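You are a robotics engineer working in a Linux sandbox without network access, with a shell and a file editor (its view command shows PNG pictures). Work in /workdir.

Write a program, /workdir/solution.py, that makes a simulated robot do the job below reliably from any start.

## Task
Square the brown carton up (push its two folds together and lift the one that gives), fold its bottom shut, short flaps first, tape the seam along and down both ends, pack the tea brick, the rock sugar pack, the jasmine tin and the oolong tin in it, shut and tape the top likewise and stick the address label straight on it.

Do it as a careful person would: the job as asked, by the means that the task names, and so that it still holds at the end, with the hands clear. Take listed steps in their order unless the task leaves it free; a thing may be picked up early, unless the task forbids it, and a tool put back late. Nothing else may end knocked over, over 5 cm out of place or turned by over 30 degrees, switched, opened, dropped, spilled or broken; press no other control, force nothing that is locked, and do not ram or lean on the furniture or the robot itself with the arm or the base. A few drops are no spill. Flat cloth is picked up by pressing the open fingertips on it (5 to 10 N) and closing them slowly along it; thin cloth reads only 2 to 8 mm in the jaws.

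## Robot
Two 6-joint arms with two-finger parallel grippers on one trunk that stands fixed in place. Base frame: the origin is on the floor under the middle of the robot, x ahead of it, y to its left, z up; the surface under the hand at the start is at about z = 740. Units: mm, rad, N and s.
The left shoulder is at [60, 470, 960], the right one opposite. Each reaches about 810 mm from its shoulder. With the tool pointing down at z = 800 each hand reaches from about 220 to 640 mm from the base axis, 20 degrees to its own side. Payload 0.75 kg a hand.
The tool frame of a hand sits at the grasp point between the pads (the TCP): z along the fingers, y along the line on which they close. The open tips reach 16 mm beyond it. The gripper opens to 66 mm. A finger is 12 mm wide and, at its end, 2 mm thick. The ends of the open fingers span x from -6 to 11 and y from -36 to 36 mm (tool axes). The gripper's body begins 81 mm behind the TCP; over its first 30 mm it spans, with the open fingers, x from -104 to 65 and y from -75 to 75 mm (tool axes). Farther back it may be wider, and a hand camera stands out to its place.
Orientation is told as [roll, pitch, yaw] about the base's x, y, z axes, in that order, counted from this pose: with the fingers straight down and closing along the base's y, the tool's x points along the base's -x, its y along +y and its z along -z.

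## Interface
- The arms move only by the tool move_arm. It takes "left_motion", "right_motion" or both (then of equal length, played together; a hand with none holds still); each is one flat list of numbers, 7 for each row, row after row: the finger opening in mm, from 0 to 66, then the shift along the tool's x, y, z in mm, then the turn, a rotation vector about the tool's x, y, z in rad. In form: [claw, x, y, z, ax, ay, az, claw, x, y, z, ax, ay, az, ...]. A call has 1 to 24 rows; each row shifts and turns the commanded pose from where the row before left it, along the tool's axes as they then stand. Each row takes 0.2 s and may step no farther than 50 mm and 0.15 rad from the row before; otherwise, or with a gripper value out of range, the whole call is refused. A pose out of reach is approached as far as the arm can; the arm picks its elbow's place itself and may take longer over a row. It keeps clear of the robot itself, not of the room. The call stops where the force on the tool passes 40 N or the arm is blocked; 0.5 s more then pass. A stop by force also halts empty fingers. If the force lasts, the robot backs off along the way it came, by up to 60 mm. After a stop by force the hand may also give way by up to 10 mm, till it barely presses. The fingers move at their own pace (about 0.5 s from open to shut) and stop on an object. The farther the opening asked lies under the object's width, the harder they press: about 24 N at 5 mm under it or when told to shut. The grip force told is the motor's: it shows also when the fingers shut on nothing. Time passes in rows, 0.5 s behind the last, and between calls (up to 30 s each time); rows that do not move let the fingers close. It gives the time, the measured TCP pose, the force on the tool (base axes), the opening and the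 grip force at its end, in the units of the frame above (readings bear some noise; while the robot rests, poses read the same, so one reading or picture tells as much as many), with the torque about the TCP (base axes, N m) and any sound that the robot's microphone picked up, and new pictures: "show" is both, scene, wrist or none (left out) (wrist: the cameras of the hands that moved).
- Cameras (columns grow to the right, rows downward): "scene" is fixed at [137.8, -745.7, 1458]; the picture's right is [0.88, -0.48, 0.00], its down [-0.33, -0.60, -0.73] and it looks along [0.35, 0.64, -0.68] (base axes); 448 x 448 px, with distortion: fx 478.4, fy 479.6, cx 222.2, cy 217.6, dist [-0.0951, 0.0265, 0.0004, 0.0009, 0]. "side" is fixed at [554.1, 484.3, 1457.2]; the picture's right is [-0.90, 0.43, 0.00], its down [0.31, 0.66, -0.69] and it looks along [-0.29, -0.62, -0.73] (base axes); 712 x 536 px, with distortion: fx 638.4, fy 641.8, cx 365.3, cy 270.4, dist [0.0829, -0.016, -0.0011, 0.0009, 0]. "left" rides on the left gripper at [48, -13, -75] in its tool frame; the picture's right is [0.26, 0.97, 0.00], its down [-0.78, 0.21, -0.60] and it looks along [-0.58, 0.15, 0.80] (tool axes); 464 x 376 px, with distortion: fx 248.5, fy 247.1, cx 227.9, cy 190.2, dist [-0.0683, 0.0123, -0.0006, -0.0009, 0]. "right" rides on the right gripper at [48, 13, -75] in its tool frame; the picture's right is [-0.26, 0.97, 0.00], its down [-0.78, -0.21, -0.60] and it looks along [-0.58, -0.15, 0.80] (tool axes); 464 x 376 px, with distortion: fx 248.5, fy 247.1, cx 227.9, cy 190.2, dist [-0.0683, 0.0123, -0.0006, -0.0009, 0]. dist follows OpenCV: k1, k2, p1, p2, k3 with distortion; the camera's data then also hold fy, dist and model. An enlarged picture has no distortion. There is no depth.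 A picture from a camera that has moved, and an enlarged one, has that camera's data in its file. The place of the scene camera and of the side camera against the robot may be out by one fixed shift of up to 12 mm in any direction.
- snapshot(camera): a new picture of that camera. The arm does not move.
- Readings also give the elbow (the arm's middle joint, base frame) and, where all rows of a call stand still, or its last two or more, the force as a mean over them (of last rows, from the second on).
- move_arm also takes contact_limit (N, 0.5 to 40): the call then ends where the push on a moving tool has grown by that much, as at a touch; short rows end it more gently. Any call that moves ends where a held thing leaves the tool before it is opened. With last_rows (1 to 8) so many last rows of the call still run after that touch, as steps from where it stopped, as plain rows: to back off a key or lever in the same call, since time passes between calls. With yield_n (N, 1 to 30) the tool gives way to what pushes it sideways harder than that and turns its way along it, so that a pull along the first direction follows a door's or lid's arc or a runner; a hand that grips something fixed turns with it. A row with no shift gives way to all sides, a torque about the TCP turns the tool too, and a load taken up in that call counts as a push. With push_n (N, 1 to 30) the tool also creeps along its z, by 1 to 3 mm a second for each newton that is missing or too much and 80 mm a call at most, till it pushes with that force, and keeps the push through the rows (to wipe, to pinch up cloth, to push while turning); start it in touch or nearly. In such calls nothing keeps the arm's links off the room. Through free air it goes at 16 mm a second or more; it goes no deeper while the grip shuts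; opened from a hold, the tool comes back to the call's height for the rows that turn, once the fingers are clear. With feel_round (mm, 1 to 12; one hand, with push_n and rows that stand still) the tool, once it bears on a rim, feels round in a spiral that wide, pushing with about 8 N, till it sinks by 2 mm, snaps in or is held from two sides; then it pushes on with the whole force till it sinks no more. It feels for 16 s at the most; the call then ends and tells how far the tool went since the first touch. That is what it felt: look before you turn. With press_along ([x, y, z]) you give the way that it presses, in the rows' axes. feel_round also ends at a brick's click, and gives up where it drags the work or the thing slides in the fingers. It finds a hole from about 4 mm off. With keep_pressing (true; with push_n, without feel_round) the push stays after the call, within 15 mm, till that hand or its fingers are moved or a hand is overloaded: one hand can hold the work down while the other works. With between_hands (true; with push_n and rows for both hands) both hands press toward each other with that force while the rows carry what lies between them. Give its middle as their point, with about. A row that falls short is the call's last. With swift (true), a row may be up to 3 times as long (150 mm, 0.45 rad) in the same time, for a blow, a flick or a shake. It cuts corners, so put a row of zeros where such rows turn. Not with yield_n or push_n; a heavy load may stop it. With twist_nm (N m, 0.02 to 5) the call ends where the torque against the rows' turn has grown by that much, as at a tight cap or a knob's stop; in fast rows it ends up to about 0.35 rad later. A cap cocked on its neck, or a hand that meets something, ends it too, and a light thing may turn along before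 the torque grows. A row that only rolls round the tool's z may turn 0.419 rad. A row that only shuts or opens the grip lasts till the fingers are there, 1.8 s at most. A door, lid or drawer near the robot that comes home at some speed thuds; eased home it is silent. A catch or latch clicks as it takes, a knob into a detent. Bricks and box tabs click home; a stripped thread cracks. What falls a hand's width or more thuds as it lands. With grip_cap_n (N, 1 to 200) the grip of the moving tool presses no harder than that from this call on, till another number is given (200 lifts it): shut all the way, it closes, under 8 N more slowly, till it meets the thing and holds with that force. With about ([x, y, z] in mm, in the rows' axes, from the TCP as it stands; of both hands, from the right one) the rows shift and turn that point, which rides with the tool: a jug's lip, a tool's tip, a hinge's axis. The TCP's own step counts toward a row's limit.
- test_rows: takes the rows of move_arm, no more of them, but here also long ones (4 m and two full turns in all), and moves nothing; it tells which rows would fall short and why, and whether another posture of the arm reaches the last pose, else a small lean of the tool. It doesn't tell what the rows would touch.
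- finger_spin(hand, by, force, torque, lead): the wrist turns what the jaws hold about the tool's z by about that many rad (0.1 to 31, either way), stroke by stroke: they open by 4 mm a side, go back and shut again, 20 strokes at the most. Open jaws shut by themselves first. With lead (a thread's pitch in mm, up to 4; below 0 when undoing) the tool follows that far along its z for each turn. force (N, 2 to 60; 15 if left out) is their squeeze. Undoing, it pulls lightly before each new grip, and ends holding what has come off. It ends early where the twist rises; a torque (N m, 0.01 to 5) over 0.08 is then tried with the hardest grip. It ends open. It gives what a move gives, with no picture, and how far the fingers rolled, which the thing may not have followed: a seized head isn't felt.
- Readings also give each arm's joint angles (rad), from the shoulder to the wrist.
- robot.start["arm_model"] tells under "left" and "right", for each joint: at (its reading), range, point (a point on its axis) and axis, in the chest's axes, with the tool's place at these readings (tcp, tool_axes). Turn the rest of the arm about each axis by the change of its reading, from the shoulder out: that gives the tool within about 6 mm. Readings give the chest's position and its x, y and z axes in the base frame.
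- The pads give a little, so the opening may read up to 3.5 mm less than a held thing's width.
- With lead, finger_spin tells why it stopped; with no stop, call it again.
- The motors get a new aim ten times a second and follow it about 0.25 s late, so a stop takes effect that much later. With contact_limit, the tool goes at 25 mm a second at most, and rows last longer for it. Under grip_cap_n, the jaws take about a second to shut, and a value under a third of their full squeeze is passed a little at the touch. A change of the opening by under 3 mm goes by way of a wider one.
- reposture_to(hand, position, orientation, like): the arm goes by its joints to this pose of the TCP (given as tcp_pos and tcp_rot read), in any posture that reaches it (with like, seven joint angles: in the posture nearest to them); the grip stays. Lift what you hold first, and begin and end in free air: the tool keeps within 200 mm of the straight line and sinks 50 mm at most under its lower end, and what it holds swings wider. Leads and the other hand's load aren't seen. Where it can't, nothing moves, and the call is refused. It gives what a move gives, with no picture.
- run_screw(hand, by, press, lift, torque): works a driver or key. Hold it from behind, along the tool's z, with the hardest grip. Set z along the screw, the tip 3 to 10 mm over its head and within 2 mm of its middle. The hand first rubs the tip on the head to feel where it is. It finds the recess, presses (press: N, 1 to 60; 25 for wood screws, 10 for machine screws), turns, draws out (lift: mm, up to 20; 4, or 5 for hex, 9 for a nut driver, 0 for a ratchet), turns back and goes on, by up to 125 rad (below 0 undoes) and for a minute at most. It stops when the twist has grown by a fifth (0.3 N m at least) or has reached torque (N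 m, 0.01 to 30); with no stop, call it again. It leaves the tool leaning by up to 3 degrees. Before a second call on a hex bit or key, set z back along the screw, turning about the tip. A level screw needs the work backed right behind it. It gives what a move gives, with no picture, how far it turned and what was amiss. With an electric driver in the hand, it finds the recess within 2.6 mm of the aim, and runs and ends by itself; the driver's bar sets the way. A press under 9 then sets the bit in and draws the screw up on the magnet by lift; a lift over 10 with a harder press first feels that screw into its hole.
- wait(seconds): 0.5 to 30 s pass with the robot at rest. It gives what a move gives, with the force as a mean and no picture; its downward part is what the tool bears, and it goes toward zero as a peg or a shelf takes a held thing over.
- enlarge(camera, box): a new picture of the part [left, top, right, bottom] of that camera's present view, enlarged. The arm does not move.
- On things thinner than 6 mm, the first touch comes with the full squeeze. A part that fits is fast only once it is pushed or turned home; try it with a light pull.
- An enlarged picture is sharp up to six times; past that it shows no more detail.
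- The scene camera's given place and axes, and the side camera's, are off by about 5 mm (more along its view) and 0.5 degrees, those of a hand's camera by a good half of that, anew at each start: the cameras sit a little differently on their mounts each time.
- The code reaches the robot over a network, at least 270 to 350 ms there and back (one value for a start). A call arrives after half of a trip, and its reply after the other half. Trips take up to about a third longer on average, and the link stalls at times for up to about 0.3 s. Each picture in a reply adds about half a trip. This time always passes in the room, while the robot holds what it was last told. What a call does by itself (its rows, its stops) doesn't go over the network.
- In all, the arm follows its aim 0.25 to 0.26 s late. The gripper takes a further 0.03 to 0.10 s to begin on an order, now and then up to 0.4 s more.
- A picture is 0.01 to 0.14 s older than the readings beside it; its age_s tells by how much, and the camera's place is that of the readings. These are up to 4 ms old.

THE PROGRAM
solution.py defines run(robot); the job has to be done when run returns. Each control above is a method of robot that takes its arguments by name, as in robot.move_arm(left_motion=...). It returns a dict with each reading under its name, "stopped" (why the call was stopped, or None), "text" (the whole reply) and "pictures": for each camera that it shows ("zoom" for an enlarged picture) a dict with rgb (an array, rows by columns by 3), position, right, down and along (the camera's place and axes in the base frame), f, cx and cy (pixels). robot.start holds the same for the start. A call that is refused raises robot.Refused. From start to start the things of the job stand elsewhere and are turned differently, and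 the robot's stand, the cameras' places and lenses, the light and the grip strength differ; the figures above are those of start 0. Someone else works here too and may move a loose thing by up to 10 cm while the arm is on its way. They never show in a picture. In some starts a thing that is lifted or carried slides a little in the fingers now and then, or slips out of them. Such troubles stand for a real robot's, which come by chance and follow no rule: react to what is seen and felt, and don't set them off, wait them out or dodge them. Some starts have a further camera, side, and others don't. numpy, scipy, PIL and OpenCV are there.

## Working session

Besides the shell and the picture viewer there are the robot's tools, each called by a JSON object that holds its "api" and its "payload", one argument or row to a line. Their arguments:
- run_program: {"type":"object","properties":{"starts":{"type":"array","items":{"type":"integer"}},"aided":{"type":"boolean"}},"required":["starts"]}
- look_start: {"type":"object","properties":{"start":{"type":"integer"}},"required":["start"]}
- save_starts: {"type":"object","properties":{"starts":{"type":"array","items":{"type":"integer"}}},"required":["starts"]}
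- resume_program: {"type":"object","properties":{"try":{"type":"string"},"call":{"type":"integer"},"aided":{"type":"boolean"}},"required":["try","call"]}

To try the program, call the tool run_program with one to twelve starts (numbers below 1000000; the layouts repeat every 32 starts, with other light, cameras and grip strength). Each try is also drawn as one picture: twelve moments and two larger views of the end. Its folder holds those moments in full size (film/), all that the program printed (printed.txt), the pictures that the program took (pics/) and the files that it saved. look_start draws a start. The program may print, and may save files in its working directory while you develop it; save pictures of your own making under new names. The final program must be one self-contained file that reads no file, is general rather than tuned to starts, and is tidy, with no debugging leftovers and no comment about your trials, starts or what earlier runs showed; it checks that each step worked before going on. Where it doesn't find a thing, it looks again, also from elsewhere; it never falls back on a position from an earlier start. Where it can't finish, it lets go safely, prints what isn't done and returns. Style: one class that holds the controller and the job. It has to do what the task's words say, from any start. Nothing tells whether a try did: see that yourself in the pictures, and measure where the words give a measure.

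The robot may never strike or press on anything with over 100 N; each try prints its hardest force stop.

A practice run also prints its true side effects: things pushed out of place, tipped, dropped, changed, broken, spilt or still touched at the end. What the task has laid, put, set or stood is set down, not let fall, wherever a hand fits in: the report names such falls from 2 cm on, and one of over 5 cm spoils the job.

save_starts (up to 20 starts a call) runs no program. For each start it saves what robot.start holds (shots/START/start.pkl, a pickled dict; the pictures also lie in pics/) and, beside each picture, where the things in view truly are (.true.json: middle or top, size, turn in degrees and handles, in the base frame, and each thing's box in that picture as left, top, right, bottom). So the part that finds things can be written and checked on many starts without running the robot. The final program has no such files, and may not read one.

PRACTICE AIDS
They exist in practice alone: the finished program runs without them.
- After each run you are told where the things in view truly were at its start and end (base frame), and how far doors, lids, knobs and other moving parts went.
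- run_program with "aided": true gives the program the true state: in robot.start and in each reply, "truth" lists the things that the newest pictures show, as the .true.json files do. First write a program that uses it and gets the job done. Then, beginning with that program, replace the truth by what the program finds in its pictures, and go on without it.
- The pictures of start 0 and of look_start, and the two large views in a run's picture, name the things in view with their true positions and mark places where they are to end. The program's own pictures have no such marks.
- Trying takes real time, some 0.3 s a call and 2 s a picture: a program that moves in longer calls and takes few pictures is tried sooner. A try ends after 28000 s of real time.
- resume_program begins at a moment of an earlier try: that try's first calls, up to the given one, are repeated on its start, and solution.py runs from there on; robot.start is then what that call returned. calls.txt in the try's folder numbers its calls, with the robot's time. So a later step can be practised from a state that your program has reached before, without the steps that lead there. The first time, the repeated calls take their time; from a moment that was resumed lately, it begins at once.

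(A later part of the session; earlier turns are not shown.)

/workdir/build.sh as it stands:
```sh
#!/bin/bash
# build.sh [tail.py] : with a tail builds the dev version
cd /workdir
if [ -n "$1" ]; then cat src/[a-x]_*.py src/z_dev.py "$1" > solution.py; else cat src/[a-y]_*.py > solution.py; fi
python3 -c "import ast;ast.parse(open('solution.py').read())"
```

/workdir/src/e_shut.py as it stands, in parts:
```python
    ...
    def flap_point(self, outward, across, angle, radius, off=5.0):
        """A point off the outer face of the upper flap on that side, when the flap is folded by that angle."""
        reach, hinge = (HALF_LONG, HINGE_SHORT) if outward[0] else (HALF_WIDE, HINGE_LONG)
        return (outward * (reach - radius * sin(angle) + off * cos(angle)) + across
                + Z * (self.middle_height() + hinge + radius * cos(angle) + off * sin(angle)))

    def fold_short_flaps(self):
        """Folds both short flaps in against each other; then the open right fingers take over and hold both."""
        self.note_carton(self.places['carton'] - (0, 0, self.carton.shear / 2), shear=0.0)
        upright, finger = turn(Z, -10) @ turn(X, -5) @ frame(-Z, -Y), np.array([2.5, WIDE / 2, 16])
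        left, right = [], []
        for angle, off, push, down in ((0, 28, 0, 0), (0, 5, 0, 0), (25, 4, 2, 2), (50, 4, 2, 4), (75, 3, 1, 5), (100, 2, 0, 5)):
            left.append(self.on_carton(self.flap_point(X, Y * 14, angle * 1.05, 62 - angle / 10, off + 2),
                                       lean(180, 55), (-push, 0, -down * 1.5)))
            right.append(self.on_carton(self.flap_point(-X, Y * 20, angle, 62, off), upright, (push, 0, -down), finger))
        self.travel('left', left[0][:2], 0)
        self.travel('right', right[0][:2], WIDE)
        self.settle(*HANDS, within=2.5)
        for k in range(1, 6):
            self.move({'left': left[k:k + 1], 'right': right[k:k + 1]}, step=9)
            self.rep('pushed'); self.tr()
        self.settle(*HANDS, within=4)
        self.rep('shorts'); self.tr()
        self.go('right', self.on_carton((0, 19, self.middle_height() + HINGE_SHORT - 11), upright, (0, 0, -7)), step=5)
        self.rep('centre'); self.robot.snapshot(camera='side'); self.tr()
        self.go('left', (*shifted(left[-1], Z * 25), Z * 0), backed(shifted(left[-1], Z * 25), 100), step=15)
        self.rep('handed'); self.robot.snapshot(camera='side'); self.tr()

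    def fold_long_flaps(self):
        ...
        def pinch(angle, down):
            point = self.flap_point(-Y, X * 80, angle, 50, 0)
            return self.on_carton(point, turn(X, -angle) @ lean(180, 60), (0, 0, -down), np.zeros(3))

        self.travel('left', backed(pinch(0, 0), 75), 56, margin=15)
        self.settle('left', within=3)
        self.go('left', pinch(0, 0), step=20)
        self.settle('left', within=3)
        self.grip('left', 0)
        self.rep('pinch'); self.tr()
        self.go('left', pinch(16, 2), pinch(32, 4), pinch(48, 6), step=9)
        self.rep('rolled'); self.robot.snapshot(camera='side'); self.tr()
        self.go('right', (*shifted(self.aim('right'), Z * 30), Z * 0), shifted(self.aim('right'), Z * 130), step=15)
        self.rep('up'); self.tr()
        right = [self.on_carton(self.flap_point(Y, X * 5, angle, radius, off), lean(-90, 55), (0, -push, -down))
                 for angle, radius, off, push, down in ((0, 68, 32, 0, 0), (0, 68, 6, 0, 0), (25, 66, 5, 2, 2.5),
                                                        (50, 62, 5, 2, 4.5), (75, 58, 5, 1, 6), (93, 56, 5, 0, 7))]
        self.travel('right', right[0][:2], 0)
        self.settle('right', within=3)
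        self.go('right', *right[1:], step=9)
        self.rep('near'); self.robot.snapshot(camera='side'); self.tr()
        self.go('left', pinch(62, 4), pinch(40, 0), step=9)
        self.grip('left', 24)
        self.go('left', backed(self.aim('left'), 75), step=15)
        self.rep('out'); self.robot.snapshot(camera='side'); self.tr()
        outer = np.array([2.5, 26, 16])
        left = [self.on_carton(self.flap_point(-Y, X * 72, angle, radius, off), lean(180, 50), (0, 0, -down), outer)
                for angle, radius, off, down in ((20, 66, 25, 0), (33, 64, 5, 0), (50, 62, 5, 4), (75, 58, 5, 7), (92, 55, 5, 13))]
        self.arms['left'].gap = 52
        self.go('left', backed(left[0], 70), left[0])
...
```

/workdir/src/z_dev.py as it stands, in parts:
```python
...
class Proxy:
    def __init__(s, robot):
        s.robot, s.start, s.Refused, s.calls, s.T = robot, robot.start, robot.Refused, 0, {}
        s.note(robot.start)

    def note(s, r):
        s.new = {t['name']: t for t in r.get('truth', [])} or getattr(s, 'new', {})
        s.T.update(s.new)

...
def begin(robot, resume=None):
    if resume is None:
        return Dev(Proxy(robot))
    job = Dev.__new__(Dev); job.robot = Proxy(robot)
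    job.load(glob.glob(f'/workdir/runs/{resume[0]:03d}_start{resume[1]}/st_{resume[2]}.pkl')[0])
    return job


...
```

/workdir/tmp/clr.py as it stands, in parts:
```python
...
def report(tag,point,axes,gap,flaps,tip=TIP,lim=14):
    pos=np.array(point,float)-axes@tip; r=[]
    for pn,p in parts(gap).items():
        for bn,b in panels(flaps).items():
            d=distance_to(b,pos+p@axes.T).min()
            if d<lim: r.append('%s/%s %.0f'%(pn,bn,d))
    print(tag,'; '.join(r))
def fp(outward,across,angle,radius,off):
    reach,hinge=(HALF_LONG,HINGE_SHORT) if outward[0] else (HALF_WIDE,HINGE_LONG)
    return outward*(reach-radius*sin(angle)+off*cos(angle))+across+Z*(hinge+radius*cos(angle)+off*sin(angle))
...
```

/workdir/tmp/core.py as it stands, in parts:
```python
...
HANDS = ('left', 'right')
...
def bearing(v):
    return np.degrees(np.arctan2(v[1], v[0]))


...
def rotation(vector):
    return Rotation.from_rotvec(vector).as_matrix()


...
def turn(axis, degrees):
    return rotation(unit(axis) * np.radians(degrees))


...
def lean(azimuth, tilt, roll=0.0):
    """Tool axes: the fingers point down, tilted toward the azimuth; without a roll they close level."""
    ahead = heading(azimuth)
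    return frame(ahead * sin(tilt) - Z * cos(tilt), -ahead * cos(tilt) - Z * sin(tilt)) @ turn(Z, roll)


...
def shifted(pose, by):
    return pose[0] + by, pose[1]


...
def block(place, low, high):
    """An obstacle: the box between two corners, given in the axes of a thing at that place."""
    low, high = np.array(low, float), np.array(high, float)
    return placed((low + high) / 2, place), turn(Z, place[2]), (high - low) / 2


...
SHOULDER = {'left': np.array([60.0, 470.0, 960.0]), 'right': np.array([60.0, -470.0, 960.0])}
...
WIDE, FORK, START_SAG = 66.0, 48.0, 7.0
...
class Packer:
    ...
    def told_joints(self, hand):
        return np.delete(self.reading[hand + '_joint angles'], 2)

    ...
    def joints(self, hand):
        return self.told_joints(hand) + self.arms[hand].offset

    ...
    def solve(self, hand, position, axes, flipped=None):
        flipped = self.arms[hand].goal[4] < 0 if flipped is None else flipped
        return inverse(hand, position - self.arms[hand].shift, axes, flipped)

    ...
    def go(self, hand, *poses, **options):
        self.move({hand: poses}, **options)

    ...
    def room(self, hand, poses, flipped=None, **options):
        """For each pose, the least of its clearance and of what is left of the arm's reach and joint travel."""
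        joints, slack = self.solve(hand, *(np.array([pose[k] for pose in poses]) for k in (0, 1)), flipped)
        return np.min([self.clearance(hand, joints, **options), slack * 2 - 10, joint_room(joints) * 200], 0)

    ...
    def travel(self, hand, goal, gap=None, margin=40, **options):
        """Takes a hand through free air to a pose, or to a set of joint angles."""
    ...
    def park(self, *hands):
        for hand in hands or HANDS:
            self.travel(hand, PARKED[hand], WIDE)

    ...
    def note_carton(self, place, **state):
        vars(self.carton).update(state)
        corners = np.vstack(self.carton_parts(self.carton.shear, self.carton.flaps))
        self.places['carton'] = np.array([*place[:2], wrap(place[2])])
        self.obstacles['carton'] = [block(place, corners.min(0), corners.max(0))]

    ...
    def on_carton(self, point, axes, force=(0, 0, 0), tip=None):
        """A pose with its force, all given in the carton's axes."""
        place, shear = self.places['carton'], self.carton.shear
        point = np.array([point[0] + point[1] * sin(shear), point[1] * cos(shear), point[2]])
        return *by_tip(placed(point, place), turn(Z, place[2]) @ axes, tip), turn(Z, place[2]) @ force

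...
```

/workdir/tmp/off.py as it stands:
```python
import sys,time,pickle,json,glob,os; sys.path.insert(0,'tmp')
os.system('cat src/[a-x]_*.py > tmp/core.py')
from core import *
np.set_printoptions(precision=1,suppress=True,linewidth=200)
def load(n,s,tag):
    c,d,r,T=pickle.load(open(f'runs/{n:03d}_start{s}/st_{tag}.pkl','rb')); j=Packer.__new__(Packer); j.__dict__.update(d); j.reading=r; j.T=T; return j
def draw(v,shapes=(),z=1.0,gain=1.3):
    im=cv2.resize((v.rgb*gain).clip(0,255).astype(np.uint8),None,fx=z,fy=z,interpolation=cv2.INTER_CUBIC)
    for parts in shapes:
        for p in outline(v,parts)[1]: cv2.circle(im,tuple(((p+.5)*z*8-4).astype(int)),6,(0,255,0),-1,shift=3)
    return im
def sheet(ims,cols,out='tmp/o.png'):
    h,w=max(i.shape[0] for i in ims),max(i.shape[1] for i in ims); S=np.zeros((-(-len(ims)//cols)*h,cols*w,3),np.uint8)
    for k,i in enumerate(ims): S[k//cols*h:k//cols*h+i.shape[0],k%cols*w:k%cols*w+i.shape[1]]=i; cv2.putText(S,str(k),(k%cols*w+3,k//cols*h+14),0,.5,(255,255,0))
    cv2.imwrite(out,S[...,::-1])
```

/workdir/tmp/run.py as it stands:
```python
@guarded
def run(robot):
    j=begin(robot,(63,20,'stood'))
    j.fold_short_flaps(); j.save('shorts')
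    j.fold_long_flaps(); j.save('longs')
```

```bash
cd /workdir && head -3 runs/066_start20/printed.txt; cat runs/066_start20/calls.txt | sed -n '138,150p' | cut -c1-150; python3 - <<'E'
import sys; sys.path.insert(0,'tmp')
from off import *
j=load(63,20,'stood')
print({h:np.degrees(j.joints(h)) for h in HANDS}, j.places['carton'], j.carton)
print(j.obstacles.keys(), j.obstacles['carton'])
E
```

```text
147 pushed l F[-3.  4. -1.] lag[-0.  5.  7.] g0 r F[-3. -3.  0.] lag[  2. -12.  -3.] g66 
     off(a,y,yaw) -6 -36 -3 z 871 tilt 90 LW=86 RB=45
148 pushed l F[-5.  7.  2.] lag[-1.  4.  2.] g0 r F[-3. -5. -2.] lag[ -1. -10.  -6.] g66 
138 322.8 s snapshot
139 323.3 s snapshot
140 323.7 s snapshot
141 326.1 s move_arm
142 330.6 s move_arm
143 331.6 s move_arm
144 332.6 s move_arm
145 333.6 s move_arm
146 334.6 s move_arm
147 336.0 s move_arm
148 337.6 s move_arm
149 339.1 s move_arm
150 340.9 s move_arm
{'left': array([ 41.3,  -5.2,  93.4,  18.8,  64.5, -69.8]), 'right': array([ -9.2, -32.8, 119.8,  30.5,  87.8, -71.8])} [ 404.5 -177.3  110.3] namespace(lying=False, sealed=False, shear=np.float64(16.578799345552397), flaps=array([0.2, 0.5, 0.7, 0.4]))
dict_keys(['carton', 'tape gun', 'board', 'label', 'tea brick', 'rock sugar pack', 'jasmine tin', 'oolong tin']) [(array([ 404.5, -177.3,  870.5]), array([[-0.3, -0.9,  0. ],
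       [ 0.9, -0.3,  0. ],
       [ 0. ,  0. ,  1. ]]), array([135.8,  79.5, 130.5]))]
```

```bash
cd /workdir && cat > tmp/t1.py <<'E'
from off import *
j=load(63,20,'stood'); j.arms['left'].offset*=0; j.arms['left'].shift*=0
for place in ((400,-170,103),(400,-170,110),(400,-170,120),(380,-240,110),(430,-150,110)):
  j.note_carton(np.array(place,float),shear=0.)
  print(place)
  for ln,az in ((60,180),(52,180),(60,168)):
    out=[]
    for a in (0,16,32,48,62):
        p=j.on_carton(j.flap_point(-Y,X*80,a,50,0),turn(X,-a)@lean(180,ln),tip=np.zeros(3)) if az==180 else j.on_carton(j.flap_point(-Y,X*80,a,50,0),turn(X,-a)@lean(180,72),tip=np.zeros(3))
        q,s=j.solve('left',*p[:2]); out.append('%s %d'%(np.degrees(q[3:]).round().astype(int),s))
    print('  ',ln,az,*out)
E
python3 tmp/t1.py
```

```text
(400, -170, 103)
   60 180 [ 59  31 -72] 72 [ 60  18 -86] 93 [  94    5 -132] 112 [-162   12  112] 127 [-156   24   95] 137
   52 180 [ 40  38 -53] 54 [ 28  24 -54] 77 [ -7  10 -30] 98 [-102   12   53] 116 [-127   25   68] 126
   60 168 [  96   30 -108] 93 [ 110   24 -136] 109 [ 133   22 -173] 124 [157  25 150] 135 [169  31 125] 143
(400, -170, 110)
   60 180 [ 59  22 -68] 94 [ 50   9 -71] 109 [-113    4   79] 121 [-129   18   83] 131 [-135   29   78] 137
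   52 180 [ 34  30 -44] 75 [  9  19 -30] 91 [-46  14  13] 105 [-93  22  49] 116 [-112   32   58] 122
   60 168 [ 112   23 -120] 117 [ 133   18 -155] 128 [163  19 161] 138 [-177   25  128] 145 [-170   32  109] 150
(400, -170, 120)
   60 180 [ 42   9 -45] 118 [-58   7  43] 122 [-93  18  66] 125 [-106   29   67] 127 [-114   39   64] 127
   52 180 [ 15  21 -18] 97 [-28  19  13] 102 [-63  25  37] 105 [-84  35  47] 107 [-97  44  49] 107
   60 168 [ 153   15 -156] 142 [-173   15  157] 145 [-152   21  123] 148 [-144   29  102] 149 [-143   37   89] 149
(380, -240, 110)
   60 180 [ 36  22 -42] 52 [  6  13 -25] 62 [-56  12  24] 71 [-97  19  52] 77 [-113   28   57] 81
   52 180 [ 20  35 -26] 33 [ -4  27 -15] 44 [-39  24   7] 53 [-72  28  28] 61 [-93  34  38] 64
   60 168 [ 100   15 -105] 75 [ 131    9 -150] 83 [-176   11  143] 89 [-157   18  110] 94 [-153   26   94] 97
(430, -150, 110)
   60 180 [ 60  25 -71] 88 [ 58  12 -82] 105 [-174    2  138] 121 [-141   15   93] 133 [-143   27   85] 140
   52 180 [ 37  33 -49] 69 [ 18  20 -42] 88 [-35  11   0] 105 [-97  18  51] 119 [-118   29   62] 127
   60 168 [ 105   26 -115] 110 [ 123   20 -147] 123 [150  20 172] 135 [172  25 137] 145 [-178   32  116] 150
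```

```bash
cd /workdir && cat > tmp/t1.py <<'E'
from clr import *
j=load(63,20,'stood'); j.arms['left'].offset*=0; j.arms['left'].shift*=0
for ln,A,r in ((47,86,46),(50,84,48)):
  for a,n in ((0,0),(46,45),(46,60),(46,75),(46,90),(60,90)): report('%d pinch %d %d'%(ln,a,n),fp(-Y,X*A,a,r,0),turn(X,-a)@lean(180,ln),3,[88,88,n,a],np.zeros(3),lim=16)
  for place in ((400,-170,103),(400,-170,110),(400,-170,118),(380,-240,110),(430,-150,110)):
    j.note_carton(np.array(place,float),shear=0.); out=[]
    for a in (0,16,32,46,60):
        p=j.on_carton(j.flap_point(-Y,X*A,a,r,0),turn(X,-a)@lean(180,ln),tip=np.zeros(3))
        q,s=j.solve('left',*p[:2]); out.append('%s %d'%(np.degrees(q[3:]).round().astype(int),s))
    for a in (0,50,105):
        p=j.on_carton(j.flap_point(X,Y*14,a,55,0),lean(180,ln+5))
        q,s=j.solve('left',*p[:2]); out.append('| %s %d'%(np.degrees(q[3:]).round().astype(int),s))
    print('  ',*out)
E
python3 tmp/t1.py | sed 's/f-1\/farflap -\?0; f+1\/farflap -\?0//'
```

```text
47 pinch 0 0 
47 pinch 46 45 f-1/nearflap 11; 
47 pinch 46 60 f-1/nearflap 8; 
47 pinch 46 75 
47 pinch 46 90 
47 pinch 60 90 f-1/+awall 13; f-1/+aflap 11; ; rail/+awall 12; rail/+aflap 13
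   [ 32  44 -46] 47 [ 17  29 -43] 71 [-18  17 -20] 93 [-75  16  29] 110 [-110   26   54] 122 | [ 43  26 -54] 128 | [ 38  26 -48] 95 | [ 46  22 -57] 95
   [ 26  36 -36] 67 [  1  25 -23] 84 [-41  21   8] 99 [-77  25  35] 109 [-99  34  48] 116 | [ 28  19 -33] 135 | [ 23  21 -28] 101 | [ 31  15 -36] 101
   [ 14  29 -19] 86 [-19  25   3] 93 [-53  29  26] 99 [-75  36  38] 103 [-90  44  44] 104 | [-5 17  6] 137 | [-4 19  5] 102 | [-6 13  7] 101
   [ 16  42 -22] 25 [ -7  35 -12] 37 [-36  31   4] 47 [-62  33  20] 54 [-83  38  31] 58 | [ 10  24 -12] 85 | [  8  28 -10] 50 | [  9  23 -11] 48
   [ 29  38 -41] 62 [  8  26 -32] 82 [-33  18  -1] 100 [-78  21  34] 113 [-104   31   51] 122 | [ 36  22 -44] 136 | [ 31  22 -38] 102 | [ 40  18 -47] 102
50 pinch 0 0 
50 pinch 46 45 f-1/nearflap 12; 
50 pinch 46 60 f-1/nearflap 9; 
50 pinch 46 75 
50 pinch 46 90 
50 pinch 60 90 f-1/+awall 13; f-1/+aflap 11; ; rail/+awall 13; rail/+aflap 15
   [ 37  40 -50] 53 [ 23  25 -49] 76 [-13  12 -25] 98 [-86  13  39] 114 [-119   24   62] 125 | [ 53  23 -64] 136 | [ 48  23 -58] 104 | [ 59  19 -70] 103
   [ 31  32 -41] 73 [  6  21 -27] 90 [-44  16  11] 104 [-84  22  42] 114 [-106   32   54] 121 | [ 38  15 -44] 145 | [ 32  16 -37] 110 | [ 46  12 -51] 109
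   [ 18  24 -22] 92 [-21  21   4] 99 [-58  25  31] 105 [-80  33  43] 108 [-95  42  48] 110 | [-8 11  9] 146 | [-6 13  7] 111 | [-10   8  11] 109
   [ 18  37 -24] 31 [ -6  30 -14] 43 [-38  27   6] 53 [-66  29  24] 59 [-88  35  35] 63 | [ 13  18 -16] 94 | [ 10  22 -12] 59 | [ 13  17 -15] 56
   [ 34  35 -46] 68 [ 14  22 -38] 87 [-35  14   0] 105 [-87  18  42] 117 [-111   29   58] 126 | [ 47  18 -55] 145 | [ 41  18 -48] 111 | [ 55  14 -62] 110
```

```bash
cd /workdir && python3 - <<'E'
p='src/e_shut.py'; s=open(p).read()
s=s.replace("Y * 14, angle * 1.05","Y * 3, angle * 1.05").replace("lean(180, 55), (-push","lean(180, 51), (-push")
s=s.replace("self.flap_point(-X, Y * 20, angle","self.flap_point(-X, Y * (6 + angle / 8), angle")
s=s.replace("""        self.travel('right', right[0][:2], WIDE)
""","""        self.travel('right', shifted(right[0], Z * 55), WIDE)
        self.go('right', right[0], step=20)
""")
s=s.replace("X * 80, angle, 50, 0)","X * 86, angle, 46, 0)").replace("@ lean(180, 60), (0, 0, -down), np.zeros(3))","@ lean(180, 47), (0, 0, -down), np.zeros(3))")
s=s.replace("pinch(48, 6)","pinch(46, 6)").replace("pinch(62, 4)","pinch(60, 4)")
open(p,'w').write(s)
E
./build.sh tmp/run.py
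```

```text
(no output)
```

{"api": "resume_program", "payload": {
  "try": "063_start20",
  "call": 140,
  "aided": true
}}

```text
start 20: the program ran to its end; ended at 344 s after 12 calls; force stops 1, the hardest at 42 N; side effects: parcel left bottom is still touched; parcel right bottom is still touched; picture: runs/067_start20/film.png
truly, at the start (base frame, mm): tea brick middle [459.0, 28.0, 753.0], turned 38.0 degrees; brown carton inside top [494.0, -162.0, 823.0], turned -119.0 degrees; rock sugar pack middle [338.0, 165.0, 758.0], turned -128.0 degrees; jasmine tin middle [342.0, -2.0, 760.0], turned -118.0 degrees; oolong tin middle [432.0, 221.0, 760.0], turned 81.0 degrees; address label middle [606.0, 90.0, 815.0], turned -127.0 degrees; brown carton back bottom flap middle [376.0, -279.0, 751.0], turned to 0.0 degrees (shut 90.0, open 0.0); brown carton front bottom flap middle [453.0, -140.0, 742.0], turned to 0.0 degrees (shut 90.0, open 0.0); brown carton left bottom flap middle [471.0, -115.0, 748.0], turned to 0.0 degrees (shut 90.0, open 0.0); brown carton right bottom flap middle [364.0, -308.0, 745.0], turned to -0.0 degrees (shut 90.0, open 0.0); brown carton back wall middle [456.0, -324.0, 751.0], turned to 178.0 degrees (shut 90.0, open 0.0); brown carton left wall middle [548.0, -157.0, 748.0], turned to 2.0 degrees (shut 90.0, open 0.0); brown carton right wall middle [441.0, -350.0, 745.0], turned to 2.0 degrees (shut 90.0, open 0.0); brown carton back top flap middle [535.0, -368.0, 751.0], turned to 0.0 degrees (shut 90.0, open 0.0); brown carton front top flap middle [613.0, -228.0, 742.0], turned to 0.0 degrees (shut 90.0, open 0.0); brown carton left top flap middle [624.0, -200.0, 748.0], turned to 0.0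 degrees (shut 90.0, open 0.0)
truly, at the end (base frame, mm): brown carton middle [338.0, -194.0, 871.0], turned -70.0 degrees; tea brick middle [459.0, 28.0, 753.0], turned 38.0 degrees; brown carton inside top [414.0, -166.0, 916.0], turned -70.0 degrees; rock sugar pack middle [338.0, 165.0, 758.0], turned -128.0 degrees; jasmine tin middle [342.0, -2.0, 760.0], turned -118.0 degrees; oolong tin middle [432.0, 221.0, 760.0], turned 81.0 degrees; address label middle [606.0, 90.0, 815.0], turned -127.0 degrees; brown carton left bottom flap middle [390.0, -102.0, 927.0], turned to 77.9 degrees (shut 90.0, open 0.0); brown carton right bottom flap middle [442.0, -236.0, 925.0], turned to 80.9 degrees (shut 90.0, open 0.0); brown carton front bottom flap middle [334.0, -195.0, 963.0], turned to -6.0 degrees (shut 90.0, open 0.0); brown carton left wall middle [378.0, -64.0, 871.0], turned to 87.1 degrees (shut 90.0, open 0.0); brown carton back bottom flap middle [502.0, -143.0, 962.0], turned to -11.3 degrees (shut 90.0, open 0.0); brown carton right wall middle [454.0, -275.0, 871.0], turned to 87.1 degrees (shut 90.0, open 0.0); brown carton back wall middle [494.0, -145.0, 871.0], turned to 92.9 degrees (shut 90.0, open 0.0); brown carton left top flap middle [378.0, -64.0, 784.0], turned to -0.2 degrees (shut 90.0, open 0.0); brown carton front top flap middle [337.0, -194.0, 780.0], turned to -0.1 degrees (shut 90.0, open 0.0)
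truly, parts that move: brown carton back bottom flap turns from 90 (shut) to 0 (open) degrees: 0 at the start, -31.3 to 0.3 on the way, -11.3 at the end; brown carton front bottom flap turns from 90 (shut) to 0 (open) degrees: 0 at the start, -20.5 to 0.8 on the way, -6 at the end; brown carton left bottom flap turns from 90 (shut) to 0 (open) degrees: 0 at the start, 0 to 79.9 on the way, 77.9 at the end; brown carton right bottom flap turns from 90 (shut) to 0 (open) degrees: -0 at the start, -0 to 82.5 on the way, 80.9 at the end; brown carton back wall turns from 90 (shut) to 0 (open) degrees: 178 at the start, 92.8 to 178 on the way, 92.9 at the end; brown carton left wall turns from 90 (shut) to 0 (open) degrees: 2 at the start, 2 to 87.2 on the way, 87.1 at the end; brown carton right wall turns from 90 (shut) to 0 (open) degrees: 2 at the start, 2 to 87.2 on the way, 87.1 at the end; brown carton back top flap turns from 90 (shut) to 0 (open) degrees: 0 at the start, 0 to 0.1 on the way, 0.1 at the end
147 pushed l F[-3.  5. -1.] lag[ 0.  1. 12.] g0 r F[-4. -2. -1.] lag[-2. -4. -5.] g66 
     off(a,y,yaw) 21 -3 9 z 871 tilt 90 LW=73
148 pushed l F[-5.  9.  2.] lag[-3.  0. 10.] g0 r F[-2. -7.  1.] lag[  2. -11.  -4.] g66 
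     off(a,y,yaw) 20 -3 9 z 871 tilt 90 FB=-2 LB=16 LW=73 RB=11
149 pushed l F[-6. 11.  7.] lag[-2. -0. 12.] g0 r F[ 0. -7.  9.] lag[  8. -16.   0.] g66 
     off(a,y,yaw) 22 -4 9 z 871 tilt 90 BB=-8 FB=-10 LB=37 LW=73 RB=30
150 pushed l F[-6. 11. 14.] lag[ 2. -1. 23.] g0 r F[ 4. -5. 20.] lag[ 14. -16.  12.] g66 
     off(a,y,yaw) 19 -7 8 z 871 tilt 90 BB=-18 FB=-19 LB=56 LW=75 RB=54
151 pushed l F[ 1.  1. 19.] lag[10. -3. 42.] g0 r F[ 5. -2. 31.] lag[ 18. -11.  27.] g66 
     off(a,y,yaw) 16 -12 7 z 871 tilt 90 BB=-31 FB=-20 LB=62 LW=77 RB=70
Traceback (most recent call last):
  File "solution.py", line 1266, in run
    f(robot)
    ~^^^^^^^
  File "solution.py", line 1274, in run
    j.fold_short_flaps(); j.save('shorts')
    ~~~~~~~~~~~~~~~~~~^^
  File "solution.py", line 1155, in fold_short_flaps
    self.settle(*HANDS, within=4)
    ~~~~~~~~~~~^^^^^^^^^^^^^^^^^^
  File "solution.py", line 686, in settle
    self.play(tracks)
    ~~~~~~~~~^^^^^^^^
  File "solution.py", line 635, in play
    raise Trouble(f'the arm stopped: {stop}')
<run_path>.Trouble: the arm stopped: stopped in row 1 (right hand): the force on the tool passed its limit at 42 N (the readings are from after the stop); the commanded pose is now the measured one
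```

```bash
cd /workdir && for r in 010 011 012 013 022 023 024; do echo == $r; grep -o "^[^(]\{0,25\}\|LW=[0-9.]*\|left wall[^,]\{0,12\}" runs/${r}_start7/printed.txt | tr '\n' ' ' | cut -c1-700; echo; done; tail -32 runs/012_start7/solution.py; tail -12 runs/012_start7/calls.txt
```

```text
== 010
 l t 6.8 p [419.  -59.4 7  l t 8.4 p [425.3 -66.4 7  r t 14.3 p [ 422.6 -485.  r t 21.6 p [ 424.  -463.  l t 21.6 p [444.3 -52.      carton  LW=2  r t 25.3 p [ 423.8 -461.    carton  LW=2  r t 34.7 p [ 414.7 -489.  r t 38.7 p [ 421.1 -471.  l t 38.7 p [432.2 -60.5     carton  LW=2  r t 42.4 p [ 417. -461.     carton  LW=2  r t 51.2 p [ 414.2 -492.  r t 58.5 p [ 419.1 -468.  l t 58.5 p [440.1 -55.3     carton  LW=2  r t 62.2 p [ 419.3 -464.    carton  LW=11 

== 011
25 r t 64.6 p [ 415.1 -45    carton  LW=21.4 40 r t 67.0 p [ 417.  -43    carton  LW=36.2 55 r t 69.5 p [ 421.9 -41    carton  LW=50.5 70 r t 72.0 p [ 426.  -37    carton  LW=66.2    carton  LW=65.5    carton  LW=59.5    carton  LW=45.5    carton  LW=18.9    carton  LW=18.9 

== 012
25 r t 64.6 p [ 415.2 -45    carton  LW=22.1 40 r t 66.8 p [ 414.  -43    carton  LW=36.3 55 r t 69.1 p [ 416.  -40    carton  LW=51.7 70 r t 71.3 p [ 419.1 -37    carton  LW=68.4 80 r t 73.2 p [ 418.1 -33    carton  LW=81.6    carton  LW=81.2 90 r t 78.4 p [ 417.2 -30    carton  LW=92 100 r t 80.2 p [ 415.8 -2    carton  LW=103.1 110 r t 82.1 p [ 414.2 -2    carton  LW=112.9 120 r t 84.2 p [ 412.3 -2    carton  LW=122.2 130 r t 86.1 p [ 411.9 -2    carton  LW=131.1 140 r t 88.0 p [ 418.5 -1    carton  LW=135 125 r t 90.4 p [ 412.4 -2    carton  LW=124.9 110 r t 92.7 p [ 413.5 -2    carton  LW=107.9 95 r t 95.1 p [ 413.  -28    carton  LW=88.8    carton  LW=85.5    carton  LW=85.5 

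== 013
REACH left [430.   -89.83 STOP  ['left hand out of  REACH left [430.9  -75.63  l t 126.9 p [431.8 -89.1    carton  LW=85.5  r t 134.2 p [ 303.6 -316 0 r t 136.0 p [ 302.2 -28    carton  LW=86.6 30 r t 137.8 p [ 312.4 -2    carton  LW=87.3 60 r t 139.5 p [ 334.9 -2    carton  LW=89.2 30 r t 141.1 p [ 316.4 -2    carton  LW=85.6 0 r t 142.8 p [ 305.4 -27    carton  LW=85.5 45 r t 144.7 p [ 323.1 -2    carton  LW=85.5 70 r t 146.2 p [ 343.5 -2    carton  LW=86.8 90 r t 147.8 p [ 365.8 -2    carton  LW=90 60 r t 149.9 p [ 338.9 -2    carton  LW=89.8 30 r t 151.6 p [ 316.4 -2    carton  LW=89.8 0 r t 153.2 p [ 304.8 -28    carton  LW=89.8 45 r t 155.1 p [ 323.4 -2    carton  LW=89.8 70 r t 156.5 

== 022
right hand would fall sho show [420, -170, 900]  railV [420, -170, 860]  railV [420, -170, 920] fr railV [420, -170, 940] fr railV [420, -170, 960] fr railV down [200, -170, 10 railV down [250, -170, 10 railV down [300, -170, 10 railV -y [330, -170, 905] railV -y [330, -170, 960] railV -y [330, -170, 1020 railH down [200, -170, 10 railH down [260, -170, 10 railH down [330, -170, 10 railH [480, -170, 800]  railH [480, -170, 840]  railH +y [300, -170, 1000 toolY [350, -100, 880]  toolY [350, -100, 940]  toolY [350, -100, 1000] f down [350, -150, 760]  down [350, -150, 800]  toward left [380, -150, 9 

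== 023
 r t 137.1 p [ 302.1 -184    carton  LW=86 15 r t 138.9 p [ 317.6 -1    carton  LW=82.4 30 r t 140.7 p [ 343.7 -1    carton  LW=81.4 45 r t 142.2 p [ 378.3 -1    carton  LW=80.9 60 r t 143.8 p [ 417.6 -1    carton  LW=79.9 75 r t 145.3 p [ 456.  -1    carton  LW=80.9 90 r t 147.0 p [ 486.7 -1    carton  LW=82.6    carton  LW=84 

== 024
0 [-3.7, 6.1, -1.7] [4.7, LW=84 15 [-5.2, 9.7, -0.9] [4.8 LW=84.1 30 [-5.5, 12.7, -0.6] [2. LW=84.9 45 [-6.1, 12.5, 0.2] [0.3 LW=85.5 60 [-5.9, 12.4, 0.6] [1.7 LW=86 30 [6.2, -7.7, 1.6] [0.5, LW=84.9 0 [5.2, -7.4, -0.2] [-0.1 LW=84.6 45 [-5.2, 10.5, -0.7] [-0 LW=85.5 70 [-5.0, 10.4, 4.3] [0.9 LW=85.7 90 [3.1, -2.5, 5.4] [0.2, LW=87 70 [-4.0, 7.2, 1.1] [0.7, LW=87.2 45 [6.7, -7.4, 1.5] [0.0, LW=86.5 20 [6.2, -7.4, 1.8] [0.5, LW=86.4 60 [-6.2, 9.2, 0.3] [0.9, LW=86.8 90 [-3.5, 4.8, 3.1] [-1.4 LW=87.1 REACH left [ 400.73 -132. STOP  ['left hand out of  HALT 

import sys; sys.path.insert(0,'/workdir/dev')
from lib1 import *
def run(robot):
    b=start(robot,(10,30))
    RL=frame([0,-np.sin(D(25)),-np.cos(D(25))],y=[-1,0,0]); RR=frame([0,np.sin(D(22)),-np.cos(D(22))],y=[1,0,0])
    b.cmd={'left':(np.array([420,-67,743.4]),RL),'right':(np.array([414.6,-443.2,789.9]),RR)}; b.gap['right']=0
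    yB=-294
    def arc(a,r,**k):
        b.to('right',tcp([412,yB-r*np.cos(D(a))-5,743+r*np.sin(D(a))],RR),step=6,**k); b.rep('right',a); b.tr('carton')
    for a,r in((25,150),(40,150),(55,150),(70,148),(80,146)): arc(a,r)
    b.by('left',[0,20,15]); b.by('left',[0,150,120],show='scene'); b.tr('carton')
    for a,r in((90,146),(100,146),(110,146),(120,146),(130,146),(140,146)): arc(a,r,**({'show':'scene'} if a in(110,140) else {}))
    for a,r in((125,150),(110,160),(95,170)): arc(a,r)
    b.by('right',[0,-40,30],step=10,show='scene');  b.tr('carton')
    b.last=b.r.wait(seconds=25); b.tr('carton')
37 76.3 s move_arm
38 78.4 s move_arm
39 80.2 s move_arm
40 82.1 s move_arm
41 84.2 s move_arm
42 86.1 s move_arm
43 88.0 s move_arm
44 90.4 s move_arm
45 92.7 s move_arm
46 95.1 s move_arm
47 97.0 s move_arm
48 123.1 s wait
```

```bash
cd /workdir
cat > tmp/run.py <<'E'
@guarded
def run(robot):
    j=begin(robot)
    j.obstacles = {'unseen': [block((0, 0, 0), (150, -900, 0), (900, 900, 60)), block((0, 0, 0), (540, -900, 0), (900, 900, 450))]}
    j.park(); rng=np.random.default_rng(1); log=[]
    for hand in HANDS:
        n=0
        while n<9:
            p=np.array([rng.uniform(300,480),rng.uniform(-150,200) if hand=='left' else rng.uniform(-550,-50),rng.uniform(830,1000)])
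            R=lean(bearing(p-SHOULDER[hand])+rng.uniform(-60,60),rng.uniform(0,55),rng.uniform(-60,60))
            if j.room(hand,[(p,R)])[0]<35: continue
            n+=1; a=j.arms[hand]
            j.travel(hand,(p,R)); log.append((hand,0,a.command.copy(),j.told_joints(hand),j.reading[hand+'_force']))
            for k in range(9):
                t=(p+rng.uniform(-22,22,3),R@rotation(rng.normal(0,.04,3)))
                j.go(hand,t,step=rng.choice([8,20,40])); log.append((hand,1,a.command.copy(),j.told_joints(hand),j.reading[hand+'_force']))
        j.park(hand)
    pickle.dump(log,open('fr.pkl','wb'))
E
./build.sh tmp/run.py
```

```text
(no output)
```

{"api": "run_program", "payload": {
  "starts": [20,7,14]
}}

```text
start 20: the program ran to its end; ended at 0 s after 0 calls; force stops 0; side effects: none; picture: runs/068_start20/film.png
truly, at the start (base frame, mm): tea brick middle [459.0, 28.0, 753.0], turned 38.0 degrees; brown carton inside top [494.0, -162.0, 823.0], turned -119.0 degrees; rock sugar pack middle [338.0, 165.0, 758.0], turned -128.0 degrees; jasmine tin middle [342.0, -2.0, 760.0], turned -118.0 degrees; oolong tin middle [432.0, 221.0, 760.0], turned 81.0 degrees; address label middle [606.0, 90.0, 815.0], turned -127.0 degrees; brown carton back bottom flap middle [376.0, -279.0, 751.0], turned to 0.0 degrees (shut 90.0, open 0.0); brown carton front bottom flap middle [453.0, -140.0, 742.0], turned to 0.0 degrees (shut 90.0, open 0.0); brown carton left bottom flap middle [471.0, -115.0, 748.0], turned to 0.0 degrees (shut 90.0, open 0.0); brown carton right bottom flap middle [364.0, -308.0, 745.0], turned to -0.0 degrees (shut 90.0, open 0.0); brown carton back wall middle [456.0, -324.0, 751.0], turned to 178.0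 degrees (shut 90.0, open 0.0); brown carton left wall middle [548.0, -157.0, 748.0], turned to 2.0 degrees (shut 90.0, open 0.0); brown carton right wall middle [441.0, -350.0, 745.0], turned to 2.0 degrees (shut 90.0, open 0.0); brown carton back top flap middle [535.0, -368.0, 751.0], turned to 0.0 degrees (shut 90.0, open 0.0); brown carton front top flap middle [613.0, -228.0, 742.0], turned to 0.0 degrees (shut 90.0, open 0.0); brown carton left top flap middle [624.0, -200.0, 748.0], turned to 0.0 degrees (shut 90.0, open 0.0)
truly, at the end (base frame, mm): tea brick middle [459.0, 28.0, 753.0], turned 38.0 degrees; brown carton inside top [494.0, -162.0, 823.0], turned -119.0 degrees; rock sugar pack middle [338.0, 165.0, 758.0], turned -128.0 degrees; jasmine tin middle [342.0, -2.0, 760.0], turned -118.0 degrees; oolong tin middle [432.0, 221.0, 760.0], turned 81.0 degrees; address label middle [606.0, 90.0, 815.0], turned -127.0 degrees; brown carton back bottom flap middle [376.0, -279.0, 751.0], turned to 0.0 degrees (shut 90.0, open 0.0); brown carton front bottom flap middle [453.0, -140.0, 742.0], turned to 0.0 degrees (shut 90.0, open 0.0); brown carton left bottom flap middle [471.0, -115.0, 748.0], turned to 0.0 degrees (shut 90.0, open 0.0); brown carton right bottom flap middle [364.0, -308.0, 745.0], turned to -0.0 degrees (shut 90.0, open 0.0); brown carton back wall middle [456.0, -324.0, 751.0], turned to 178.0 degrees (shut 90.0, open 0.0); brown carton left wall middle [548.0, -157.0, 748.0], turned to 2.0 degrees (shut 90.0, open 0.0); brown carton right wall middle [441.0, -350.0, 745.0], turned to 2.0 degrees (shut 90.0, open 0.0); brown carton back top flap middle [535.0, -368.0, 751.0], turned to 0.0 degrees (shut 90.0, open 0.0); brown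 carton front top flap middle [613.0, -228.0, 742.0], turned to 0.0 degrees (shut 90.0, open 0.0); brown carton left top flap middle [624.0, -200.0, 748.0], turned to 0.0 degrees (shut 90.0, open 0.0)
truly, parts that move: brown carton back bottom flap turns from 90 (shut) to 0 (open) degrees: 0 at the start, 0 to 0 on the way, 0 at the end; brown carton front bottom flap turns from 90 (shut) to 0 (open) degrees: 0 at the start, 0 to 0 on the way, 0 at the end; brown carton left bottom flap turns from 90 (shut) to 0 (open) degrees: 0 at the start, 0 to 0 on the way, 0 at the end; brown carton right bottom flap turns from 90 (shut) to 0 (open) degrees: -0 at the start, -0 to -0 on the way, -0 at the end; brown carton back wall turns from 90 (shut) to 0 (open) degrees: 178 at the start, 178 to 178 on the way, 178 at the end; brown carton left wall turns from 90 (shut) to 0 (open) degrees: 2 at the start, 2 to 2 on the way, 2 at the end; brown carton right wall turns from 90 (shut) to 0 (open) degrees: 2 at the start, 2 to 2 on the way, 2 at the end; brown carton back top flap turns from 90 (shut) to 0 (open) degrees: 0 at the start, 0 to 0 on the way, 0 at the end
Traceback (most recent call last):
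  File "solution.py", line 1266, in run
    f(robot)
    ~^^^^^^^
  File "solution.py", line 1273, in run
    j=begin(robot)
  File "solution.py", line 1257, in begin
    return Dev(Proxy(robot))
               ~~~~~^^^^^^^
  File "solution.py", line 1211, in __init__
    s.note(robot.start)
    ~~~~~~^^^^^^^^^^^^^
  File "solution.py", line 1215, in note
    s.T.update(s.new)
    ~~~~~~~~~~^^^^^^^
TypeError: 'function' object is not iterable

start 7: the program ran to its end; ended at 0 s after 0 calls; force stops 0; side effects: none; picture: runs/068_start7/film.png
truly, at the start (base frame, mm): brown carton middle [420.0, -190.0, 742.0], turned -90.0 degrees; tea brick middle [449.0, 41.0, 753.0], turned 155.0 degrees; brown carton inside top [375.0, -190.0, 823.0], turned -90.0 degrees; rock sugar pack middle [527.0, 179.0, 758.0], turned -177.0 degrees; jasmine tin middle [410.0, 151.0, 760.0], turned 84.0 degrees; oolong tin middle [618.0, -65.0, 760.0], turned -180.0 degrees; address label middle [583.0, 60.0, 815.0], turned -90.0 degrees; brown carton front bottom flap middle [329.0, -190.0, 742.0], turned to 0.0 degrees (shut 90.0, open 0.0); brown carton left bottom flap middle [333.0, -160.0, 748.0], turned to 0.0 degrees (shut 90.0, open 0.0); brown carton back bottom flap middle [329.0, -350.0, 751.0], turned to 0.0 degrees (shut 90.0, open 0.0); brown carton left wall middle [420.0, -160.0, 748.0], turned to 2.0 degrees (shut 90.0, open 0.0); brown carton back wall middle [420.0, -350.0, 751.0], turned to 178.0 degrees (shut 90.0, open 0.0); brown carton right bottom flap middle [333.0, -380.0, 745.0], turned to -0.0 degrees (shut 90.0, open 0.0); brown carton right wall middle [420.0, -380.0, 745.0], turned to 2.0 degrees (shut 90.0, open 0.0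); brown carton left top flap middle [507.0, -160.0, 748.0], turned to 0.0 degrees (shut 90.0, open 0.0); brown carton front top flap middle [511.0, -190.0, 742.0], turned to 0.0 degrees (shut 90.0, open 0.0)
truly, at the end (base frame, mm): brown carton middle [420.0, -190.0, 742.0], turned -90.0 degrees; tea brick middle [449.0, 41.0, 753.0], turned 155.0 degrees; brown carton inside top [375.0, -190.0, 823.0], turned -90.0 degrees; rock sugar pack middle [527.0, 179.0, 758.0], turned -177.0 degrees; jasmine tin middle [410.0, 151.0, 760.0], turned 84.0 degrees; oolong tin middle [618.0, -65.0, 760.0], turned -180.0 degrees; address label middle [583.0, 60.0, 815.0], turned -90.0 degrees; brown carton front bottom flap middle [329.0, -190.0, 742.0], turned to 0.0 degrees (shut 90.0, open 0.0); brown carton left bottom flap middle [333.0, -160.0, 748.0], turned to 0.0 degrees (shut 90.0, open 0.0); brown carton back bottom flap middle [329.0, -350.0, 751.0], turned to 0.0 degrees (shut 90.0, open 0.0); brown carton left wall middle [420.0, -160.0, 748.0], turned to 2.0 degrees (shut 90.0, open 0.0); brown carton back wall middle [420.0, -350.0, 751.0], turned to 178.0 degrees (shut 90.0, open 0.0); brown carton right bottom flap middle [333.0, -380.0, 745.0], turned to -0.0 degrees (shut 90.0, open 0.0); brown carton right wall middle [420.0, -380.0, 745.0], turned to 2.0 degrees (shut 90.0, open 0.0); brown carton left top flap middle [507.0, -160.0, 748.0], turned to 0.0 degrees (shut 90.0, open 0.0); brown carton front top flap middle [511.0, -190.0, 742.0], turned to 0.0 degrees (shut 90.0, open 0.0)
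truly, parts that move: brown carton front bottom flap turns from 90 (shut) to 0 (open) degrees: 0 at the start, 0 to 0 on the way, 0 at the end; brown carton left bottom flap turns from 90 (shut) to 0 (open) degrees: 0 at the start, 0 to 0 on the way, 0 at the end; brown carton back bottom flap turns from 90 (shut) to 0 (open) degrees: 0 at the start, 0 to 0 on the way, 0 at the end; brown carton left wall turns from 90 (shut) to 0 (open) degrees: 2 at the start, 2 to 2 on the way, 2 at the end; brown carton back wall turns from 90 (shut) to 0 (open) degrees: 178 at the start, 178 to 178 on the way, 178 at the end; brown carton right bottom flap turns from 90 (shut) to 0 (open) degrees: -0 at the start, -0 to -0 on the way, -0 at the end; brown carton right wall turns from 90 (shut) to 0 (open) degrees: 2 at the start, 2 to 2 on the way, 2 at the end; brown carton left top flap turns from 90 (shut) to 0 (open) degrees: 0 at the start, 0 to 0 on the way, 0 at the end
Traceback (most recent call last):
  File "solution.py", line 1266, in run
    f(robot)
    ~^^^^^^^
  File "solution.py", line 1273, in run
    j=begin(robot)
  File "solution.py", line 1257, in begin
    return Dev(Proxy(robot))
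               ~~~~~^^^^^^^
  File "solution.py", line 1211, in __init__
    s.note(robot.start)
    ~~~~~~^^^^^^^^^^^^^
  File "solution.py", line 1215, in note
    s.T.update(s.new)
    ~~~~~~~~~~^^^^^^^
TypeError: 'function' object is not iterable

start 14: the program ran to its end; ended at 0 s after 0 calls; force stops 0; side effects: none; picture: runs/068_start14/film.png
truly, at the start (base frame, mm): brown carton middle [420.0, -190.0, 742.0], turned -90.0 degrees; tea brick middle [423.0, -9.0, 753.0], turned -104.0 degrees; brown carton inside top [375.0, -190.0, 823.0], turned -90.0 degrees; rock sugar pack middle [457.0, 124.0, 758.0], turned -18.0 degrees; jasmine tin middle [320.0, 5.0, 760.0], turned -80.0 degrees; oolong tin middle [329.0, 166.0, 760.0], turned -129.0 degrees; address label middle [583.0, 60.0, 815.0], turned -90.0 degrees; brown carton back wall middle [420.0, -350.0, 751.0], turned to 178.0 degrees (shut 90.0, open 0.0); brown carton back top flap middle [511.0, -350.0, 751.0], turned to 0.0 degrees (shut 90.0, open 0.0); brown carton right wall middle [420.0, -380.0, 745.0], turned to 2.0 degrees (shut 90.0, open 0.0); brown carton left wall middle [420.0, -160.0, 748.0], turned to 2.0 degrees (shut 90.0, open 0.0); brown carton front top flap middle [511.0, -190.0, 742.0], turned to 0.0 degrees (shut 90.0, open 0.0); brown carton right top flap middle [507.0, -380.0, 745.0], turned to -0.0 degrees (shut 90.0, open 0.0); brown carton back bottom flap middle [329.0, -350.0, 751.0], turned to 0.0 degrees (shut 90.0, open 0.0); brown carton left top flap middle [507.0, -160.0, 748.0], turned to 0.0 degrees (shut 90.0, open 0.0); brown carton right bottom flap middle [333.0, -380.0, 745.0], turned to -0.0 degrees (shut 90.0,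 open 0.0)
truly, at the end (base frame, mm): brown carton middle [420.0, -190.0, 742.0], turned -90.0 degrees; tea brick middle [423.0, -9.0, 753.0], turned -104.0 degrees; brown carton inside top [375.0, -190.0, 823.0], turned -90.0 degrees; rock sugar pack middle [457.0, 124.0, 758.0], turned -18.0 degrees; jasmine tin middle [320.0, 5.0, 760.0], turned -80.0 degrees; oolong tin middle [329.0, 166.0, 760.0], turned -129.0 degrees; address label middle [583.0, 60.0, 815.0], turned -90.0 degrees; brown carton back wall middle [420.0, -350.0, 751.0], turned to 178.0 degrees (shut 90.0, open 0.0); brown carton back top flap middle [511.0, -350.0, 751.0], turned to 0.0 degrees (shut 90.0, open 0.0); brown carton right wall middle [420.0, -380.0, 745.0], turned to 2.0 degrees (shut 90.0, open 0.0); brown carton left wall middle [420.0, -160.0, 748.0], turned to 2.0 degrees (shut 90.0, open 0.0); brown carton front top flap middle [511.0, -190.0, 742.0], turned to 0.0 degrees (shut 90.0, open 0.0); brown carton right top flap middle [507.0, -380.0, 745.0], turned to -0.0 degrees (shut 90.0, open 0.0); brown carton back bottom flap middle [329.0, -350.0, 751.0], turned to 0.0 degrees (shut 90.0, open 0.0); brown carton left top flap middle [507.0, -160.0, 748.0], turned to 0.0 degrees (shut 90.0, open 0.0); brown carton right bottom flap middle [333.0, -380.0, 745.0], turned to -0.0 degrees (shut 90.0, open 0.0)
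truly, parts that move: brown carton back wall turns from 90 (shut) to 0 (open) degrees: 178 at the start, 178 to 178 on the way, 178 at the end; brown carton back top flap turns from 90 (shut) to 0 (open) degrees: 0 at the start, 0 to 0 on the way, 0 at the end; brown carton right wall turns from 90 (shut) to 0 (open) degrees: 2 at the start, 2 to 2 on the way, 2 at the end; brown carton left wall turns from 90 (shut) to 0 (open) degrees: 2 at the start, 2 to 2 on the way, 2 at the end; brown carton front top flap turns from 90 (shut) to 0 (open) degrees: 0 at the start, 0 to 0 on the way, 0 at the end; brown carton right top flap turns from 90 (shut) to 0 (open) degrees: -0 at the start, -0 to -0 on the way, -0 at the end; brown carton back bottom flap turns from 90 (shut) to 0 (open) degrees: 0 at the start, 0 to 0 on the way, 0 at the end; brown carton left top flap turns from 90 (shut) to 0 (open) degrees: 0 at the start, 0 to 0 on the way, 0 at the end
Traceback (most recent call last):
  File "solution.py", line 1266, in run
    f(robot)
    ~^^^^^^^
  File "solution.py", line 1273, in run
    j=begin(robot)
  File "solution.py", line 1257, in begin
    return Dev(Proxy(robot))
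               ~~~~~^^^^^^^
  File "solution.py", line 1211, in __init__
    s.note(robot.start)
    ~~~~~~^^^^^^^^^^^^^
  File "solution.py", line 1215, in note
    s.T.update(s.new)
    ~~~~~~~~~~^^^^^^^
TypeError: 'function' object is not iterable
```

```bash
cd /workdir && sed -i "s/s.robot, s.start, s.Refused, s.calls, s.T = robot, robot.start, robot.Refused, 0, {}/s.robot, s.start, s.Refused, s.calls, s.T, s.new = robot, robot.start, robot.Refused, 0, {}, {}/; s/ or getattr(s, 'new', {})/ or s.new/" src/z_dev.py && ./build.sh tmp/run.py
```

```text
(no output)
```

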